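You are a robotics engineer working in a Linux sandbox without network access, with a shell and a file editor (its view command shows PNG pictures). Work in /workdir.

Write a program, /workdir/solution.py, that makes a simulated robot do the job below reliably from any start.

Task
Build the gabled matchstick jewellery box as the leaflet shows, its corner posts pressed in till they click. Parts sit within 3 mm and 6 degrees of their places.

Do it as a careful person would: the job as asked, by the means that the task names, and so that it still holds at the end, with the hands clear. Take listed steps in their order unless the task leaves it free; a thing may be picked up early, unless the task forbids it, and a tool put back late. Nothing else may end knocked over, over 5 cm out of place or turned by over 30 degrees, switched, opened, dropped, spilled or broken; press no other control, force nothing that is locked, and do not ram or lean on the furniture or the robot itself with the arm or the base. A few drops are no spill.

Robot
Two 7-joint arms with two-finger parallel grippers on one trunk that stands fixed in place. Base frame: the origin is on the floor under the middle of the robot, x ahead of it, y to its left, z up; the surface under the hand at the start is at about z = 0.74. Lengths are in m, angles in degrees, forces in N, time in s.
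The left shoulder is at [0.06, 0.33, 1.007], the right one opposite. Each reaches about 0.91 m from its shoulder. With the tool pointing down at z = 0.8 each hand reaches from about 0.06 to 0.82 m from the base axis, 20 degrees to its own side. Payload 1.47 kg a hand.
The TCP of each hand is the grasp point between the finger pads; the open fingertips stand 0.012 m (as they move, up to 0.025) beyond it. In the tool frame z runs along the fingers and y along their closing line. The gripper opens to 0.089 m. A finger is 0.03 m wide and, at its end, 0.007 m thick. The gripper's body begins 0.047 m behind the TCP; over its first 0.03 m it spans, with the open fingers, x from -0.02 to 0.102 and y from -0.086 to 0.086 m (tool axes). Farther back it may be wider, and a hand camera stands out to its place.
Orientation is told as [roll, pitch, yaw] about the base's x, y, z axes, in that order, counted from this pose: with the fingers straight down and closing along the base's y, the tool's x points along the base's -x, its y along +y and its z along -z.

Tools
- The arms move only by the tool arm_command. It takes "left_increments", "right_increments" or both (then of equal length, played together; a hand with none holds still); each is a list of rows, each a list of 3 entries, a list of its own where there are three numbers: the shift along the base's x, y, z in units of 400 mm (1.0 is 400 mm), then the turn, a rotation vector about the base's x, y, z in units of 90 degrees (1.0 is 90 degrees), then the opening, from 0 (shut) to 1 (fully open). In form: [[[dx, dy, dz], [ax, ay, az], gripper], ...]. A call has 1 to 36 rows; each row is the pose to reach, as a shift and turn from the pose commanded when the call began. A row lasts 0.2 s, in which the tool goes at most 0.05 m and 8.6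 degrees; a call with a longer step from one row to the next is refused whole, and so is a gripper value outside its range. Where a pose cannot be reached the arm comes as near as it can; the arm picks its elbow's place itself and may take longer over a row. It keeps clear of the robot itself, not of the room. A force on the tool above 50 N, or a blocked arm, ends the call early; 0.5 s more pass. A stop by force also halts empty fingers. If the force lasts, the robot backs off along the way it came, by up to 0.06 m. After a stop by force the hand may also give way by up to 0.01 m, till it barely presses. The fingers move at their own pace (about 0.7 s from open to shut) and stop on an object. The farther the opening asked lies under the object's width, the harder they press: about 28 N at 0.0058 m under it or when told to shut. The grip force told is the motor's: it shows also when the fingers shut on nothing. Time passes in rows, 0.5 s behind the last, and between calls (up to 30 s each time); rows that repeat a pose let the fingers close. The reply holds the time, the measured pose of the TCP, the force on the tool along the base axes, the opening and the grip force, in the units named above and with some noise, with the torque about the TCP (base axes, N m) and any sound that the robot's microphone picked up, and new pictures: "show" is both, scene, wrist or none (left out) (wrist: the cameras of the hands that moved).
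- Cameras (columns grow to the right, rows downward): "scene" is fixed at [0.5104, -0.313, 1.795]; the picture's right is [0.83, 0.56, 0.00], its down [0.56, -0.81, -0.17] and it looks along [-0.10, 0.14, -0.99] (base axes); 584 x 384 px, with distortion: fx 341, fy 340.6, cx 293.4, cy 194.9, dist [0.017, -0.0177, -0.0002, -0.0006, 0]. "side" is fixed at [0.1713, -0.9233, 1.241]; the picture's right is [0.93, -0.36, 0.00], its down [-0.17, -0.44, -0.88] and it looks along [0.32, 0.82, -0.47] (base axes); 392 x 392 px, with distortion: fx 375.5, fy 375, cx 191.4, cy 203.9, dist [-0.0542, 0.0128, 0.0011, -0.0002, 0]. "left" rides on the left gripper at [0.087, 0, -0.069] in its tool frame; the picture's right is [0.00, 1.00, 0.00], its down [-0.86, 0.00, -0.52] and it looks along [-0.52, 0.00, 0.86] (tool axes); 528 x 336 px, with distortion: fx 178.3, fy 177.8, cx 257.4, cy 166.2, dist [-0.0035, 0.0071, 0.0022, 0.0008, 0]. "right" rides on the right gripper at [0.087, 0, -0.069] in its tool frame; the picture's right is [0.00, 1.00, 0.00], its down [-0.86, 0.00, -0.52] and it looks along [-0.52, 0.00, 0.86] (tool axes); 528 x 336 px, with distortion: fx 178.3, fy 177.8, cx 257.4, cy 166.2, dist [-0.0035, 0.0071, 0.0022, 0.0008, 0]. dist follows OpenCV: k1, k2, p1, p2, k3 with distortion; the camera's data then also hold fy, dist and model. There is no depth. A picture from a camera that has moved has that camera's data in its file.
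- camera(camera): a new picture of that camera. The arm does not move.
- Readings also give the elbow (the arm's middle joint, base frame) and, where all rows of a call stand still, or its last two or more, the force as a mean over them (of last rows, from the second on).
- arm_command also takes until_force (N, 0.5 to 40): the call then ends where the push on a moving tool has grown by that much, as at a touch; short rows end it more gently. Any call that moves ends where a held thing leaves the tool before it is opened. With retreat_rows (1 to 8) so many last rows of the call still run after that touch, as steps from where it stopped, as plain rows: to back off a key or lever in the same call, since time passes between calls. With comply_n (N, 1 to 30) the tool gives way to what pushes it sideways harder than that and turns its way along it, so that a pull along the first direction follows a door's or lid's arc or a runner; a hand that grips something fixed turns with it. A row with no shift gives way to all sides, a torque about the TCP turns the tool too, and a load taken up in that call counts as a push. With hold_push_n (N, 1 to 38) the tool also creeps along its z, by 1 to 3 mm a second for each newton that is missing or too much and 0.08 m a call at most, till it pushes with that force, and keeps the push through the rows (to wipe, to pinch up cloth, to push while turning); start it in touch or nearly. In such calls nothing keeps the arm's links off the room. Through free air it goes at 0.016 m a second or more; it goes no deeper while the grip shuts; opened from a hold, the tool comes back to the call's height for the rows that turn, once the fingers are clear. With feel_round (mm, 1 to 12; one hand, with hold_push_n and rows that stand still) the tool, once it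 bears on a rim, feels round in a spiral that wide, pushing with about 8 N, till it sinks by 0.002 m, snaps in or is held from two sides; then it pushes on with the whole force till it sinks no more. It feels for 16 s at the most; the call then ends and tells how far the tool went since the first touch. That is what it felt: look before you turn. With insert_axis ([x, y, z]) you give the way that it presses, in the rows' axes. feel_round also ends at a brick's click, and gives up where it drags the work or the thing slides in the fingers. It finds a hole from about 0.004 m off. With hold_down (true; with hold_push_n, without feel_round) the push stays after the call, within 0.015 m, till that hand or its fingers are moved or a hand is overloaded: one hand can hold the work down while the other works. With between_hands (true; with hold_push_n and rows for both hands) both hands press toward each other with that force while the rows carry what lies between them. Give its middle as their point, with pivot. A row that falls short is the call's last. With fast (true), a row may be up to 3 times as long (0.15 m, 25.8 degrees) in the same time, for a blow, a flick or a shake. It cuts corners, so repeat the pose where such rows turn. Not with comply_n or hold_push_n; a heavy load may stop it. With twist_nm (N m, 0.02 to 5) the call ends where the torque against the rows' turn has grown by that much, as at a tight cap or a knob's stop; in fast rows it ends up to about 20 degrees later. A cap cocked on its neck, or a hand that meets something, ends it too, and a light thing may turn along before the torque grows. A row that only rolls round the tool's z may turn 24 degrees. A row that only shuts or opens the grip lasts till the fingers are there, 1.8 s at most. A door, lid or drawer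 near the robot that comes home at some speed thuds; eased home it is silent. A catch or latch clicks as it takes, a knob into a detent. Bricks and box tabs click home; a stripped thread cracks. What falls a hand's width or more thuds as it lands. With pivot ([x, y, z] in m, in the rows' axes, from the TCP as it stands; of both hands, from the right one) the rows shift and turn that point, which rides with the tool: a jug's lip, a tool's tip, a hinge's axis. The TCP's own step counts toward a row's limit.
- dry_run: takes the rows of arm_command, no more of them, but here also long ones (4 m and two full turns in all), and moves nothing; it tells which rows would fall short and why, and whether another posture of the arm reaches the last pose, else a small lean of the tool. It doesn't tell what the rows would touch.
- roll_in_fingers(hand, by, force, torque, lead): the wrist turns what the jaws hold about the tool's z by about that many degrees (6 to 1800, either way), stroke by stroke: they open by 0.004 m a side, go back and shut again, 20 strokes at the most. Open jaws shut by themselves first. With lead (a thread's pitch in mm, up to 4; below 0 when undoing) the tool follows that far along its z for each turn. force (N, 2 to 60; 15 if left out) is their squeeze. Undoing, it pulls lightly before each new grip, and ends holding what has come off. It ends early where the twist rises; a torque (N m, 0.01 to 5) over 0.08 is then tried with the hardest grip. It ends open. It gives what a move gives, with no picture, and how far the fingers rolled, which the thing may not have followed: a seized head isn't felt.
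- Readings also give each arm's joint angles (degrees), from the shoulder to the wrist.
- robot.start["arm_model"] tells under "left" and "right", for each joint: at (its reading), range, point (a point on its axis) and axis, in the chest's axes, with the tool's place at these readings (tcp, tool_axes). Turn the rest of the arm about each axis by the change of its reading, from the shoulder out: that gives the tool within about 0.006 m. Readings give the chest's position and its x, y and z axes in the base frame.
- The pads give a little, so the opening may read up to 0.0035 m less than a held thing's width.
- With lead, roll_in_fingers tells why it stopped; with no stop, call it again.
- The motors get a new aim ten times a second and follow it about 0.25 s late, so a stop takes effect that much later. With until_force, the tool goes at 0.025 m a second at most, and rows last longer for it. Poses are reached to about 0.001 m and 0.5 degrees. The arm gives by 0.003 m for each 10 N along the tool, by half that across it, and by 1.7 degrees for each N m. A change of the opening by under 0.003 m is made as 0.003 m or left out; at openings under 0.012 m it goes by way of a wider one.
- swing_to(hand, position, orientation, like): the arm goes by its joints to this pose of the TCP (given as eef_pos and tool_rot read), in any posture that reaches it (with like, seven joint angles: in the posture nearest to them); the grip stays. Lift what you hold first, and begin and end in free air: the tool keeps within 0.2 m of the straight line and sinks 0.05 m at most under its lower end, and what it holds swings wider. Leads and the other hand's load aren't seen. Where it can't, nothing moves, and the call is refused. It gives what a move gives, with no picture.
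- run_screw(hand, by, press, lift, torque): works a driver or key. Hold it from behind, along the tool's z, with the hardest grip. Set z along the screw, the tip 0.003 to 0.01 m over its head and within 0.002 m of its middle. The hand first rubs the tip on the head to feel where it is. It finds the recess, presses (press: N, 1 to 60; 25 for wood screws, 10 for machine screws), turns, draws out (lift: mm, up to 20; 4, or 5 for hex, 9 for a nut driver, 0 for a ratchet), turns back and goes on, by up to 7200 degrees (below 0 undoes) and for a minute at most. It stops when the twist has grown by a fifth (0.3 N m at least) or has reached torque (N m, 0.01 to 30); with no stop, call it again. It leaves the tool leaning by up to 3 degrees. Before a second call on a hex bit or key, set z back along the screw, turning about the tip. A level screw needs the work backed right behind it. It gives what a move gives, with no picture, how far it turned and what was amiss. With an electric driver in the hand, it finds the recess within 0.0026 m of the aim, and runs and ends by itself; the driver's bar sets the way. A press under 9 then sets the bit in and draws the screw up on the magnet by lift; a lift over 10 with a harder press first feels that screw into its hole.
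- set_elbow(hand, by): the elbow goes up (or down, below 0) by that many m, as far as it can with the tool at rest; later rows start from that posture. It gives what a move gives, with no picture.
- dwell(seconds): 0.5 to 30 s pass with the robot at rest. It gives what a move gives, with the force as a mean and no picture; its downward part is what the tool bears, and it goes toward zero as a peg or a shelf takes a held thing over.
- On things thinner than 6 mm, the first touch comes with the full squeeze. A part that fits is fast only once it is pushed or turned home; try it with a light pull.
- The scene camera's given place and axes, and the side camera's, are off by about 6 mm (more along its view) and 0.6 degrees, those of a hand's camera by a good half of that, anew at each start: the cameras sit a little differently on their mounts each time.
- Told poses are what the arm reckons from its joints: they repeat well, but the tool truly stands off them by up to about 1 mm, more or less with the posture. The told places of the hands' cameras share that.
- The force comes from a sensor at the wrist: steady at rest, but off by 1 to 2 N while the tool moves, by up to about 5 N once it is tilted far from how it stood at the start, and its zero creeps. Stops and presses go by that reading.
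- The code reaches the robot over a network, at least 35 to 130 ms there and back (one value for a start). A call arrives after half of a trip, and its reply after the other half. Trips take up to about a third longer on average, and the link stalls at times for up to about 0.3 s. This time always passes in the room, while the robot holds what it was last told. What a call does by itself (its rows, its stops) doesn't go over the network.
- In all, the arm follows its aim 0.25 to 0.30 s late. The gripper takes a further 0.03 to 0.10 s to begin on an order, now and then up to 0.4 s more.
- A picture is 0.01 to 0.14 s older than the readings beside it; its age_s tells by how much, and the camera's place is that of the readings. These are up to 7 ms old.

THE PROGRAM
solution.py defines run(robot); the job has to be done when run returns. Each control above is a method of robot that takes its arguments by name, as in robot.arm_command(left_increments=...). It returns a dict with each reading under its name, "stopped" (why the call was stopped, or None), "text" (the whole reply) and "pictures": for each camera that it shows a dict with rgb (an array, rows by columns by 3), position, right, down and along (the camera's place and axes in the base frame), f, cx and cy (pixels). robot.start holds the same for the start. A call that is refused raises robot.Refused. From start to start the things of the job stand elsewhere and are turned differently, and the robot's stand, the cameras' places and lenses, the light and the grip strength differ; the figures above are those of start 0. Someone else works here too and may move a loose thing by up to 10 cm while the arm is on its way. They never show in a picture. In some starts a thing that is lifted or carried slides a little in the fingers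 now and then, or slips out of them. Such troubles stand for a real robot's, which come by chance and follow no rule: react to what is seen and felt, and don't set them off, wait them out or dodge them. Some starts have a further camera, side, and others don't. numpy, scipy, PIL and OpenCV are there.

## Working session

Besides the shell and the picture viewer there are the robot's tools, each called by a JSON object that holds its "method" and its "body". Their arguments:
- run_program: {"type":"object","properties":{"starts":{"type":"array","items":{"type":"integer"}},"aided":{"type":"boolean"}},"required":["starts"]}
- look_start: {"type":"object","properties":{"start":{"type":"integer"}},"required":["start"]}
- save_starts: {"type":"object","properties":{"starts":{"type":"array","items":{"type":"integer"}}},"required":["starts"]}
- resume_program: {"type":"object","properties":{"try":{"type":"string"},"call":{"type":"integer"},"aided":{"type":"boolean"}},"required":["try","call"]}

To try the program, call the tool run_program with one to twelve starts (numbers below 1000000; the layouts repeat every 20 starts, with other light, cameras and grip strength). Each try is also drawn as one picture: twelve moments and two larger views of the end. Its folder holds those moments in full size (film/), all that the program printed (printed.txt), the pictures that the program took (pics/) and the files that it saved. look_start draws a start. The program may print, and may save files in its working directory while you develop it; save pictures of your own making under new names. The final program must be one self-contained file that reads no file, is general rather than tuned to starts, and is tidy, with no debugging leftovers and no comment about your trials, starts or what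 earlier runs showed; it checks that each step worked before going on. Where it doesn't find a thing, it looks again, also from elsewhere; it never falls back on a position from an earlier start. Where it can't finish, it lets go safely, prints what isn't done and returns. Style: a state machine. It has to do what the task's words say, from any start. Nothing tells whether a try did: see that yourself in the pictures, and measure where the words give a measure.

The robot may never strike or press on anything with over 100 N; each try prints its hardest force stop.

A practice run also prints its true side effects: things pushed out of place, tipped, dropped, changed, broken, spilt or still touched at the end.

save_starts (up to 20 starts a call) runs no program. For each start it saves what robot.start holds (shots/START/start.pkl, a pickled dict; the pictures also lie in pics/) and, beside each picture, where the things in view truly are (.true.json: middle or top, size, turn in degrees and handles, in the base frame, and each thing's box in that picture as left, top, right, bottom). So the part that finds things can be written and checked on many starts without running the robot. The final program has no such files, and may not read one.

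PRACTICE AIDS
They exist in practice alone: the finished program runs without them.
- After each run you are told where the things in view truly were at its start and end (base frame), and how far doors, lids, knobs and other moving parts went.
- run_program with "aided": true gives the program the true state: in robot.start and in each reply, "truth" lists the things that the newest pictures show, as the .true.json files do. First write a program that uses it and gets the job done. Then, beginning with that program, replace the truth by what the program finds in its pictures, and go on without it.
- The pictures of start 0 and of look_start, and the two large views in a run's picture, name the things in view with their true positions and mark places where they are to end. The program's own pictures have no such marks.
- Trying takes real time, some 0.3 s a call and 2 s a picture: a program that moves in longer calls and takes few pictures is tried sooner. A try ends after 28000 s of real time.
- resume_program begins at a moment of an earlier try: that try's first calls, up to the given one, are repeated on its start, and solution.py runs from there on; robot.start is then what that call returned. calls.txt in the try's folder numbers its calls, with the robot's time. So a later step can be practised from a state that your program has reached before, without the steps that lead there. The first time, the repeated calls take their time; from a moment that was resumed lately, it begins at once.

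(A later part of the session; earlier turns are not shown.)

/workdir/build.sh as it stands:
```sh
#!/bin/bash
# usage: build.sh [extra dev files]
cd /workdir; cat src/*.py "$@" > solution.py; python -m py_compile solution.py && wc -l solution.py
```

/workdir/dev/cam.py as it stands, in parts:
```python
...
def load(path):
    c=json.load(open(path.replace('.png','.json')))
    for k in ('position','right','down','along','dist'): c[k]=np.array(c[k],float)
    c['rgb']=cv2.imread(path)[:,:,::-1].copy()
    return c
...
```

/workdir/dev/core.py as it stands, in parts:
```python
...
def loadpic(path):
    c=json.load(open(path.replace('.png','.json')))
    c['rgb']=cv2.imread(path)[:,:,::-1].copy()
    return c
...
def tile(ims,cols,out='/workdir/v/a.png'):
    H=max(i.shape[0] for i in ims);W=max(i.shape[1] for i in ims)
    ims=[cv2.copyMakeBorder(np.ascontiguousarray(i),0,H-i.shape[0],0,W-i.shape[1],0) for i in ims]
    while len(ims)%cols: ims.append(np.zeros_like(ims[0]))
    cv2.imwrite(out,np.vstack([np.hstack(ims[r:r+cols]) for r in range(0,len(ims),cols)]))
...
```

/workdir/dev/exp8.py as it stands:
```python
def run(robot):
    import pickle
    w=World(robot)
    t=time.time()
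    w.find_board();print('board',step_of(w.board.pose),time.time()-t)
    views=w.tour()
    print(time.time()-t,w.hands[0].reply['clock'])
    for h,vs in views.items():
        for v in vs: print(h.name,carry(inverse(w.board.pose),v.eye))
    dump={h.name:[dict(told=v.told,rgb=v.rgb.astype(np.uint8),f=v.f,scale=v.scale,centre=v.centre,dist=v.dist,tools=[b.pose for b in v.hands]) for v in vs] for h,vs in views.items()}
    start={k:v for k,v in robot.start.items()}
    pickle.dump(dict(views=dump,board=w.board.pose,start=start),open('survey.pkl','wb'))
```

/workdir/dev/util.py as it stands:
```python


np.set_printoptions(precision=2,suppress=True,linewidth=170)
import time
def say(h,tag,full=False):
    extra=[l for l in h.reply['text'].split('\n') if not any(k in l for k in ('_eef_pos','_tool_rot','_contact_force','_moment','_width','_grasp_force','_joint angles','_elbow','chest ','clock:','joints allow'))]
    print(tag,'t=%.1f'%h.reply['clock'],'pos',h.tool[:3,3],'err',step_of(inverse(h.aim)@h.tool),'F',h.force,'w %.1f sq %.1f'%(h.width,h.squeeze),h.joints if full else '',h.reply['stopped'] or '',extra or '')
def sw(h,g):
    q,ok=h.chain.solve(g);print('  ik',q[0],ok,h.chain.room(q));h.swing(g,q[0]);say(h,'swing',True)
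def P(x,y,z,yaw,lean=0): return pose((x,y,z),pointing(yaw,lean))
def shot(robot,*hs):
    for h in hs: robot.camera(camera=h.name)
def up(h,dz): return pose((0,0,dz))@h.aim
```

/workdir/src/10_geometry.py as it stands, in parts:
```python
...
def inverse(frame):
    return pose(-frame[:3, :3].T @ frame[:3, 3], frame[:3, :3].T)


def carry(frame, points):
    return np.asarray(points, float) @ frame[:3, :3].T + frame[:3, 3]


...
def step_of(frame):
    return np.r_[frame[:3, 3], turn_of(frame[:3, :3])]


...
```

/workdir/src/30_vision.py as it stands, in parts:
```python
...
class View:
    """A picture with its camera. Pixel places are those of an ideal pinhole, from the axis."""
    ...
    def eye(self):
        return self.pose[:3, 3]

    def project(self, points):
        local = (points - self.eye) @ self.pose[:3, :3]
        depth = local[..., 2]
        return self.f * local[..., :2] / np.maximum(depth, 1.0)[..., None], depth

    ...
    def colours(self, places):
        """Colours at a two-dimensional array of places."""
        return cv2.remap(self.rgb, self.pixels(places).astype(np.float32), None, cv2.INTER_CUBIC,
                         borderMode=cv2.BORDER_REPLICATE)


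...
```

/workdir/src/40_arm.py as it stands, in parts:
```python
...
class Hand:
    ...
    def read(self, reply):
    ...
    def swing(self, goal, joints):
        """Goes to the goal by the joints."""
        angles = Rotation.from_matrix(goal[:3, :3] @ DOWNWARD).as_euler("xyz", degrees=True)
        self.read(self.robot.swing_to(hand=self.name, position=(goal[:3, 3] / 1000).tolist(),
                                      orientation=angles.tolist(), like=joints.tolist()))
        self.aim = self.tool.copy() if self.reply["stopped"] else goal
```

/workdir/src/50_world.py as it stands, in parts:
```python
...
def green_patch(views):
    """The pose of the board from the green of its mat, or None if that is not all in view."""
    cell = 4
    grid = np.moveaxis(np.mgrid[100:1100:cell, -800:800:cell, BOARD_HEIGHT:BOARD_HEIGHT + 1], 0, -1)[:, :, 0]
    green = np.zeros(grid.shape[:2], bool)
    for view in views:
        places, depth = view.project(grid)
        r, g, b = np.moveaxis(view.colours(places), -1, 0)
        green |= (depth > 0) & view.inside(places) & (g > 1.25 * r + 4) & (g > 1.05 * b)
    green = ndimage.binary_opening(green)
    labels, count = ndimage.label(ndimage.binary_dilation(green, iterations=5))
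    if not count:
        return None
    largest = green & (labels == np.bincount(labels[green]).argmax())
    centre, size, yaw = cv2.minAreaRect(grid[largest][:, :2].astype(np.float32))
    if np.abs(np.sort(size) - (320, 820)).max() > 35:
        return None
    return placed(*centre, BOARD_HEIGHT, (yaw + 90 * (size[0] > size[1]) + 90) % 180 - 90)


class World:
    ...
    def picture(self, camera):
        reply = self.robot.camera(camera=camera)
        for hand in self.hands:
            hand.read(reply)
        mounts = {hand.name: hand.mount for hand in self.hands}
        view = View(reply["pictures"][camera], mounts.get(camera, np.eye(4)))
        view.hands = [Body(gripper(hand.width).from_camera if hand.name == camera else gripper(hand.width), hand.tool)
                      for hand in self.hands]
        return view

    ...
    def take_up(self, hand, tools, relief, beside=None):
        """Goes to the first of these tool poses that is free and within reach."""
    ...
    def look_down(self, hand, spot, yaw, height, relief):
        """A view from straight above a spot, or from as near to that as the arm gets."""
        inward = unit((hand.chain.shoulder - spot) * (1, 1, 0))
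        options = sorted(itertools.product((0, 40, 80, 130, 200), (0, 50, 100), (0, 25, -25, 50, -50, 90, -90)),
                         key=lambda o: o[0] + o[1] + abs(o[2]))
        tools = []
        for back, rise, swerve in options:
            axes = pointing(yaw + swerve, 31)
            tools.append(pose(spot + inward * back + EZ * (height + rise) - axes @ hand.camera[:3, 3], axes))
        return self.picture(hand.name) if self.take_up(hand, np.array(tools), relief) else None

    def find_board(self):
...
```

{"method": "run_program", "body": {"starts": [0,2], "aided": true}}

```text
start 0: the program crashed; ended at 9 s after 5 calls; force stops 0; side effects: none; picture: runs/012_start0/film.png
truly, at the start (base frame, m): ring cushion middle [0.393, -0.268, 0.763], turned 94.0 degrees; earring dish middle [0.375, -0.364, 0.763], turned -22.0 degrees; earring dish middle [0.34, -0.436, 0.763], turned 144.0 degrees; long wall middle [0.627, 0.145, 0.788], turned -90.0 degrees; long wall middle [0.58, 0.145, 0.788], turned -90.0 degrees; end wall middle [0.533, 0.2, 0.788], turned -90.0 degrees; end wall middle [0.533, 0.09, 0.788], turned -90.0 degrees; lid board middle [0.412, -0.125, 0.769], turned -90.0 degrees; gable end middle [0.432, 0.15, 0.778], turned -90.0 degrees; gable end middle [0.484, 0.15, 0.778], turned 90.0 degrees; roof panel middle [0.487, -0.35, 0.762], turned -90.0 degrees; roof panel middle [0.599, -0.35, 0.762], turned 90.0 degrees; ridge middle [0.562, -0.493, 0.769], turned 0.0 degrees; finial middle [0.327, -0.501, 0.752], turned -144.0 degrees; finial middle [0.416, -0.445, 0.762], turned -168.0 degrees; corner post middle [0.373, 0.245, 0.794], turned -90.0 degrees
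truly, at the end (base frame, m): ring cushion middle [0.393, -0.268, 0.763], turned 94.0 degrees; earring dish middle [0.375, -0.364, 0.763], turned -22.0 degrees; earring dish middle [0.34, -0.436, 0.763], turned 144.0 degrees; long wall middle [0.627, 0.145, 0.788], turned -90.0 degrees; long wall middle [0.58, 0.145, 0.788], turned -90.0 degrees; end wall middle [0.533, 0.2, 0.788], turned -90.0 degrees; end wall middle [0.533, 0.09, 0.788], turned -90.0 degrees; lid board middle [0.412, -0.125, 0.769], turned -90.0 degrees; gable end middle [0.432, 0.15, 0.778], turned -90.0 degrees; gable end middle [0.484, 0.15, 0.778], turned 90.0 degrees; roof panel middle [0.487, -0.35, 0.762], turned -90.0 degrees; roof panel middle [0.599, -0.35, 0.762], turned 90.0 degrees; ridge middle [0.562, -0.493, 0.769], turned 0.0 degrees; finial middle [0.327, -0.501, 0.752], turned -144.0 degrees; finial middle [0.416, -0.445, 0.762], turned -168.0 degrees; corner post middle [0.373, 0.245, 0.794], turned -90.0 degrees
Traceback (most recent call last):
  File "solution.py", line 1159, in run
    w.find_board();print('board',step_of(w.board.pose),time.time()-t)
    ~~~~~~~~~~~~^^
  File "solution.py", line 1119, in find_board
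    views = [self.picture("scene")]
             ~~~~~~~~~~~~^^^^^^^^^
  File "solution.py", line 1062, in picture
    hand.read(reply)
    ~~~~~~~~~^^^^^^^
  File "solution.py", line 889, in read
    axes = Rotation.from_euler("xyz", reading("tool_rot"), degrees=True).as_matrix() @ DOWNWARD
                                      ~~~~~~~^^^^^^^^^^^^
  File "solution.py", line 887, in reading
    return np.array(reply[f"{self.name}_{key}"], float)
                    ~~~~~^^^^^^^^^^^^^^^^^^^^^^
KeyError: 'left_tool_rot'

start 2: the program crashed; ended at 9 s after 5 calls; force stops 0; side effects: none; picture: runs/012_start2/film.png
truly, at the start (base frame, m): ring cushion middle [0.553, -0.179, 0.763], turned 38.0 degrees; earring dish middle [0.512, -0.258, 0.763], turned -112.0 degrees; earring dish middle [0.532, -0.327, 0.763], turned -90.0 degrees; long wall middle [0.777, 0.245, 0.788], turned -90.0 degrees; long wall middle [0.73, 0.245, 0.788], turned -90.0 degrees; end wall middle [0.683, 0.3, 0.788], turned -90.0 degrees; end wall middle [0.683, 0.19, 0.788], turned -90.0 degrees; lid board middle [0.562, -0.025, 0.769], turned -90.0 degrees; gable end middle [0.582, 0.25, 0.778], turned -90.0 degrees; gable end middle [0.634, 0.25, 0.778], turned 90.0 degrees; roof panel middle [0.637, -0.25, 0.762], turned -90.0 degrees; roof panel middle [0.749, -0.25, 0.762], turned 90.0 degrees; ridge middle [0.712, -0.393, 0.769], turned 0.0 degrees; finial middle [0.509, -0.369, 0.762], turned -46.0 degrees; finial middle [0.553, -0.374, 0.762], turned 42.0 degrees; corner post middle [0.523, 0.345, 0.794], turned -90.0 degrees
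truly, at the end (base frame, m): ring cushion middle [0.553, -0.179, 0.763], turned 38.0 degrees; earring dish middle [0.512, -0.258, 0.763], turned -112.0 degrees; earring dish middle [0.532, -0.327, 0.763], turned -90.0 degrees; long wall middle [0.777, 0.245, 0.788], turned -90.0 degrees; long wall middle [0.73, 0.245, 0.788], turned -90.0 degrees; end wall middle [0.683, 0.3, 0.788], turned -90.0 degrees; end wall middle [0.683, 0.19, 0.788], turned -90.0 degrees; lid board middle [0.562, -0.025, 0.769], turned -90.0 degrees; gable end middle [0.582, 0.25, 0.778], turned -90.0 degrees; gable end middle [0.634, 0.25, 0.778], turned 90.0 degrees; roof panel middle [0.637, -0.25, 0.762], turned -90.0 degrees; roof panel middle [0.749, -0.25, 0.762], turned 90.0 degrees; ridge middle [0.712, -0.393, 0.769], turned 0.0 degrees; finial middle [0.509, -0.369, 0.762], turned -46.0 degrees; finial middle [0.553, -0.374, 0.762], turned 42.0 degrees; corner post middle [0.523, 0.345, 0.794], turned -90.0 degrees
Traceback (most recent call last):
  File "solution.py", line 1159, in run
    w.find_board();print('board',step_of(w.board.pose),time.time()-t)
    ~~~~~~~~~~~~^^
  File "solution.py", line 1119, in find_board
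    views = [self.picture("scene")]
             ~~~~~~~~~~~~^^^^^^^^^
  File "solution.py", line 1062, in picture
    hand.read(reply)
    ~~~~~~~~~^^^^^^^
  File "solution.py", line 889, in read
    axes = Rotation.from_euler("xyz", reading("tool_rot"), degrees=True).as_matrix() @ DOWNWARD
                                      ~~~~~~~^^^^^^^^^^^^
  File "solution.py", line 887, in reading
    return np.array(reply[f"{self.name}_{key}"], float)
                    ~~~~~^^^^^^^^^^^^^^^^^^^^^^
KeyError: 'left_tool_rot'
```

```bash
cd /workdir && python - <<'EOF'
s=open('/workdir/src/50_world.py').read()
s=s.replace('''        reply = self.robot.camera(camera=camera)
        for hand in self.hands:
            hand.read(reply)
        mounts = {hand.name: hand.mount for hand in self.hands}
        view = View(reply["pictures"][camera], mounts.get(camera, np.eye(4)))
''','''        mounts = {hand.name: hand.mount for hand in self.hands}
        view = View(self.robot.camera(camera=camera)["pictures"][camera], mounts.get(camera, np.eye(4)))
''')
open('/workdir/src/50_world.py','w').write(s)
s=open('/workdir/dev/exp8.py').read()
s=s.replace("    t=time.time()\n","    t=time.time();r=robot.camera(camera='left');print(r.keys(),r['text'])\n")
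s=s.replace("print(h.name,carry(inverse(w.board.pose),v.eye))","print(h.name,carry(inverse(w.board.pose),v.eye),step_of(inverse(v.hands[h is w.hands[1]].pose)@v.told))")
open('/workdir/dev/exp8.py','w').write(s)
EOF
./build.sh dev/util.py dev/exp8.py
```

```text
1163 solution.py
```

{"method": "run_program", "body": {"starts": [0,2], "aided": true}}

```text
start 0: the program ran to its end; ended at 54 s after 36 calls; force stops 0; side effects: none; picture: runs/013_start0/film.png
truly, at the start (base frame, m): ring cushion middle [0.393, -0.268, 0.763], turned 94.0 degrees; earring dish middle [0.375, -0.364, 0.763], turned -22.0 degrees; earring dish middle [0.34, -0.436, 0.763], turned 144.0 degrees; long wall middle [0.627, 0.145, 0.788], turned -90.0 degrees; long wall middle [0.58, 0.145, 0.788], turned -90.0 degrees; end wall middle [0.533, 0.2, 0.788], turned -90.0 degrees; end wall middle [0.533, 0.09, 0.788], turned -90.0 degrees; lid board middle [0.412, -0.125, 0.769], turned -90.0 degrees; gable end middle [0.432, 0.15, 0.778], turned -90.0 degrees; gable end middle [0.484, 0.15, 0.778], turned 90.0 degrees; roof panel middle [0.487, -0.35, 0.762], turned -90.0 degrees; roof panel middle [0.599, -0.35, 0.762], turned 90.0 degrees; ridge middle [0.562, -0.493, 0.769], turned 0.0 degrees; finial middle [0.327, -0.501, 0.752], turned -144.0 degrees; finial middle [0.416, -0.445, 0.762], turned -168.0 degrees; corner post middle [0.373, 0.245, 0.794], turned -90.0 degrees
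truly, at the end (base frame, m): ring cushion middle [0.393, -0.268, 0.763], turned 94.0 degrees; earring dish middle [0.375, -0.364, 0.763], turned -22.0 degrees; earring dish middle [0.34, -0.436, 0.763], turned 144.0 degrees; long wall middle [0.627, 0.145, 0.788], turned -90.0 degrees; long wall middle [0.58, 0.145, 0.788], turned -90.0 degrees; end wall middle [0.533, 0.2, 0.788], turned -90.0 degrees; end wall middle [0.533, 0.09, 0.788], turned -90.0 degrees; lid board middle [0.412, -0.125, 0.769], turned -90.0 degrees; gable end middle [0.432, 0.15, 0.778], turned -90.0 degrees; gable end middle [0.484, 0.15, 0.778], turned 90.0 degrees; roof panel middle [0.487, -0.35, 0.762], turned -90.0 degrees; roof panel middle [0.599, -0.35, 0.762], turned 90.0 degrees; ridge middle [0.562, -0.493, 0.769], turned 0.0 degrees; finial middle [0.327, -0.501, 0.752], turned -144.0 degrees; finial middle [0.416, -0.445, 0.762], turned -168.0 degrees; corner post middle [0.373, 0.245, 0.794], turned -90.0 degrees
dict_keys(['stopped', 'text', 'taken', 'truth', 'pictures']) taken
board [ 496. -124.  751.    0.    0.    0.] 10.530449390411377
40.854002952575684 36.3
left [-130.5  389.   255.3] [ 86.7    0.17 -69.31 -24.51 -24.5   87.57]
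left [ 79.8 329.3 255.3] [ 86.66   0.65 -69.61 -24.47 -24.39  87.56]
left [ 69.8 110.1 254.9] [ 86.33   0.48 -69.03 -24.41 -24.26  87.51]
left [-119.8  149.1  255. ] [ 86.29   0.2  -69.36 -24.42 -24.51  87.58]
right [-130.7 -390.3  255. ] [ 86.72  -0.02 -69.81 -24.52 -24.46  87.55]
right [  80.4 -329.9  254.7] [ 86.75   0.25 -69.94 -24.49 -24.36  87.55]
right [  70.2 -109.2  254.7] [ 86.43   0.11 -69.79 -24.42 -24.54  87.57]
right [-120.1 -150.2  255. ] [ 87.36   0.41 -69.73 -24.47 -24.34  87.51]

start 2: the program crashed; ended at 18 s after 12 calls; force stops 0; side effects: none; picture: runs/013_start2/film.png
truly, at the start (base frame, m): ring cushion middle [0.553, -0.179, 0.763], turned 38.0 degrees; earring dish middle [0.512, -0.258, 0.763], turned -112.0 degrees; earring dish middle [0.532, -0.327, 0.763], turned -90.0 degrees; long wall middle [0.777, 0.245, 0.788], turned -90.0 degrees; long wall middle [0.73, 0.245, 0.788], turned -90.0 degrees; end wall middle [0.683, 0.3, 0.788], turned -90.0 degrees; end wall middle [0.683, 0.19, 0.788], turned -90.0 degrees; lid board middle [0.562, -0.025, 0.769], turned -90.0 degrees; gable end middle [0.582, 0.25, 0.778], turned -90.0 degrees; gable end middle [0.634, 0.25, 0.778], turned 90.0 degrees; roof panel middle [0.637, -0.25, 0.762], turned -90.0 degrees; roof panel middle [0.749, -0.25, 0.762], turned 90.0 degrees; ridge middle [0.712, -0.393, 0.769], turned 0.0 degrees; finial middle [0.509, -0.369, 0.762], turned -46.0 degrees; finial middle [0.553, -0.374, 0.762], turned 42.0 degrees; corner post middle [0.523, 0.345, 0.794], turned -90.0 degrees
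truly, at the end (base frame, m): ring cushion middle [0.553, -0.179, 0.763], turned 38.0 degrees; earring dish middle [0.512, -0.258, 0.763], turned -112.0 degrees; earring dish middle [0.532, -0.327, 0.763], turned -90.0 degrees; long wall middle [0.777, 0.245, 0.788], turned -90.0 degrees; long wall middle [0.73, 0.245, 0.788], turned -90.0 degrees; end wall middle [0.683, 0.3, 0.788], turned -90.0 degrees; end wall middle [0.683, 0.19, 0.788], turned -90.0 degrees; lid board middle [0.562, -0.025, 0.769], turned -90.0 degrees; gable end middle [0.582, 0.25, 0.778], turned -90.0 degrees; gable end middle [0.634, 0.25, 0.778], turned 90.0 degrees; roof panel middle [0.637, -0.25, 0.762], turned -90.0 degrees; roof panel middle [0.749, -0.25, 0.762], turned 90.0 degrees; ridge middle [0.712, -0.393, 0.769], turned 0.0 degrees; finial middle [0.509, -0.369, 0.762], turned -46.0 degrees; finial middle [0.553, -0.374, 0.762], turned 42.0 degrees; corner post middle [0.523, 0.345, 0.794], turned -90.0 degrees
dict_keys(['stopped', 'text', 'taken', 'truth', 'pictures']) taken
Traceback (most recent call last):
  File "solution.py", line 1156, in run
    w.find_board();print('board',step_of(w.board.pose),time.time()-t)
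    ~~~~~~~~~~~~^^
  File "solution.py", line 1124, in find_board
    raise Hitch("the board was not found")
<run_path>.Hitch: the board was not found
```

```bash
cd /workdir; ls runs/013_start0; cat runs/013_start0/calls.txt | cut -c1-150 | head -50
```

```text
calls.txt
film
film.png
pics
printed.txt
solution.py
survey.pkl
1 0.1 s camera
2 2.3 s swing_to
3 4.5 s swing_to
4 6.7 s swing_to
5 8.9 s swing_to
6 9.0 s camera
7 11.2 s swing_to
8 11.3 s camera
9 13.5 s swing_to
10 15.6 s swing_to
11 17.5 s swing_to
12 17.6 s camera
13 19.4 s swing_to
14 21.1 s swing_to
15 21.2 s camera
16 23.0 s swing_to
17 24.8 s swing_to
18 24.9 s camera
19 27.8 s swing_to
20 30.7 s swing_to
21 31.5 s arm_command
22 31.6 s camera
23 34.1 s swing_to
24 36.3 s swing_to
25 38.0 s swing_to
26 39.5 s swing_to
27 39.6 s camera
28 41.2 s swing_to
29 41.3 s camera
30 43.1 s swing_to
31 43.2 s camera
32 46.2 s swing_to
33 49.2 s swing_to
34 49.3 s camera
35 51.4 s swing_to
36 53.5 s swing_to
```

```bash
cd /workdir && cat > dev/core.py.new <<'EOF'
import glob,json,sys,pickle,time
def TRACE(*a): pass
for _f in sorted(glob.glob('/workdir/src/*.py')):
    exec(compile(open(_f).read(),_f,'exec'))
EOF
sed -n '4,$p' dev/core.py >> dev/core.py.new && mv dev/core.py.new dev/core.py
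python - <<'EOF'
exec(open('/workdir/dev/core.py').read())
fs=sorted(glob.glob('runs/013_start2/pics/*.png'))[4:]
fs=[f for f in sorted(glob.glob('runs/013_start2/pics/*.png')) if not f.split('/')[-1].startswith('000')]
print(fs)
ims=[cv2.imread(f) for f in fs]
tile(ims,2)
for f in fs:
    v=View(loadpic(f))
    pl=v.project(np.array([[[647.+140,-25+150,751],[647-140,-25+150,751],[647+140,-25-150,751],[647,-25-120,751]]]))[0]
    print(f,v.colours(pl))
EOF
```

```text
['runs/013_start2/pics/001_left.png', 'runs/013_start2/pics/007_scene.png', 'runs/013_start2/pics/009_left.png', 'runs/013_start2/pics/013_right.png']
runs/013_start2/pics/001_left.png [[[47.71 81.93 54.11]
  [38.98 81.74 54.56]
  [55.74 74.85 51.96]
  [47.14 84.17 58.2 ]]]
runs/013_start2/pics/007_scene.png [[[34.04 68.28 47.17]
  [37.53 73.49 51.53]
  [48.97 63.34 40.61]
  [41.22 80.17 56.61]]]
runs/013_start2/pics/009_left.png [[[41.28 78.21 53.93]
  [43.95 81.56 57.98]
  [34.31 54.06 33.9 ]
  [43.48 83.64 60.74]]]
runs/013_start2/pics/013_right.png [[[34.53 66.67 43.75]
  [39.22 72.18 49.12]
  [97.79 67.22 39.48]
  [37.13 69.74 47.94]]]
```

View /workdir/v/a.png

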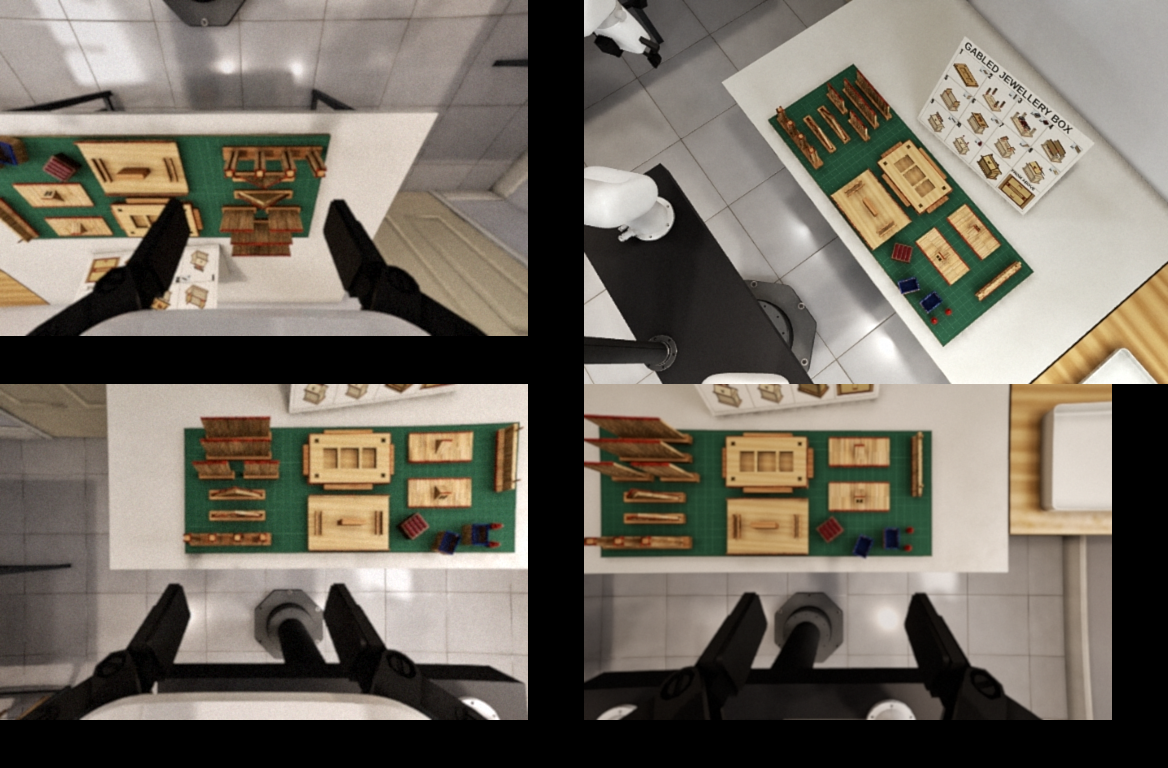

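```bash
cd /workdir && sed -i 's/ndimage.binary_dilation(green, iterations=5)/ndimage.maximum_filter(green, 50)/' src/50_world.py && python - <<'EOF'
s=open('/workdir/src/40_arm.py').read()
s=s.replace('''        self.aim = self.tool.copy() if self.reply["stopped"] else goal
''','''        self.aim = self.tool.copy() if self.reply["stopped"] else goal

    def settle(self):
        self.read(self.robot.dwell(seconds=0.5))
''')
open('/workdir/src/40_arm.py','w').write(s)
s=open('/workdir/src/50_world.py').read()
s=s.replace('''        return self.picture(hand.name) if self.take_up(hand, np.array(tools), relief) else None
''','''        if not self.take_up(hand, np.array(tools), relief):
            return None
        hand.settle()
        return self.picture(hand.name)
''')
open('/workdir/src/50_world.py','w').write(s)
exec(open('/workdir/dev/core.py').read())
for r in ('013_start2','013_start0'):
    f=glob.glob(f'runs/{r}/pics/007_scene.png')[0]
    print(step_of(green_patch([View(loadpic(f))])))
for s in range(20):
    d=pickle.load(open(f'/workdir/shots/{s}/start.pkl','rb'))
    p=green_patch([View(v) for k,v in d['pictures'].items()])
    print(s,None if p is None else step_of(p)-[497,-125,751,0,0,0])
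EOF
sed -i "s/;r=robot.camera(camera='left');print(r.keys(),r\['text'\])//; s/    for h,vs in views.items():/    print(np.array([step_of(inverse(v.hands[h is w.hands[1]].pose)@v.told) for h,vs in views.items() for v in vs]).mean(0),[len(v) for v in views.values()])/; /for v in vs: print/d" dev/exp8.py; ./build.sh dev/util.py dev/exp8.py
```

```text
[648. -28. 751.   0.   0.   0.]
[ 494. -124.  751.    0.    0.    0.]
0 [-7.  1.  0.  0.  0.  0.]
1 [ 99.06 212.36   0.     0.     0.    -0.44]
2 [153.  95.   0.   0.   0.   0.]
3 [ -7. 155.   0.   0.   0.   0.]
4 [ -5. 205.   0.   0.   0.   0.]
5 [-51. 151.   0.   0.   0.   0.]
6 [-51.53  44.97   0.     0.     0.     0.3 ]
7 [  5. 103.   0.   0.   0.   0.]
8 [-51. 149.   0.   0.   0.   0.]
9 [ 42.86 137.54   0.     0.     0.    -0.59]
10 [ 47.92 158.84   0.     0.     0.     0.69]
11 [47. 47.  0.  0.  0.  0.]
12 [  1. 153.   0.   0.   0.   0.]
13 [101. 197.   0.   0.   0.   0.]
14 [-49. 103.   0.   0.   0.   0.]
15 [101.  45.   0.   0.   0.   0.]
16 [-45.   3.   0.   0.   0.   0.]
17 [ 11. 155.   0.   0.   0.   0.]
18 [51. 95.  0.  0.  0.  0.]
19 [ 47. 149.   0.   0.   0.   0.]
1168 solution.py
```

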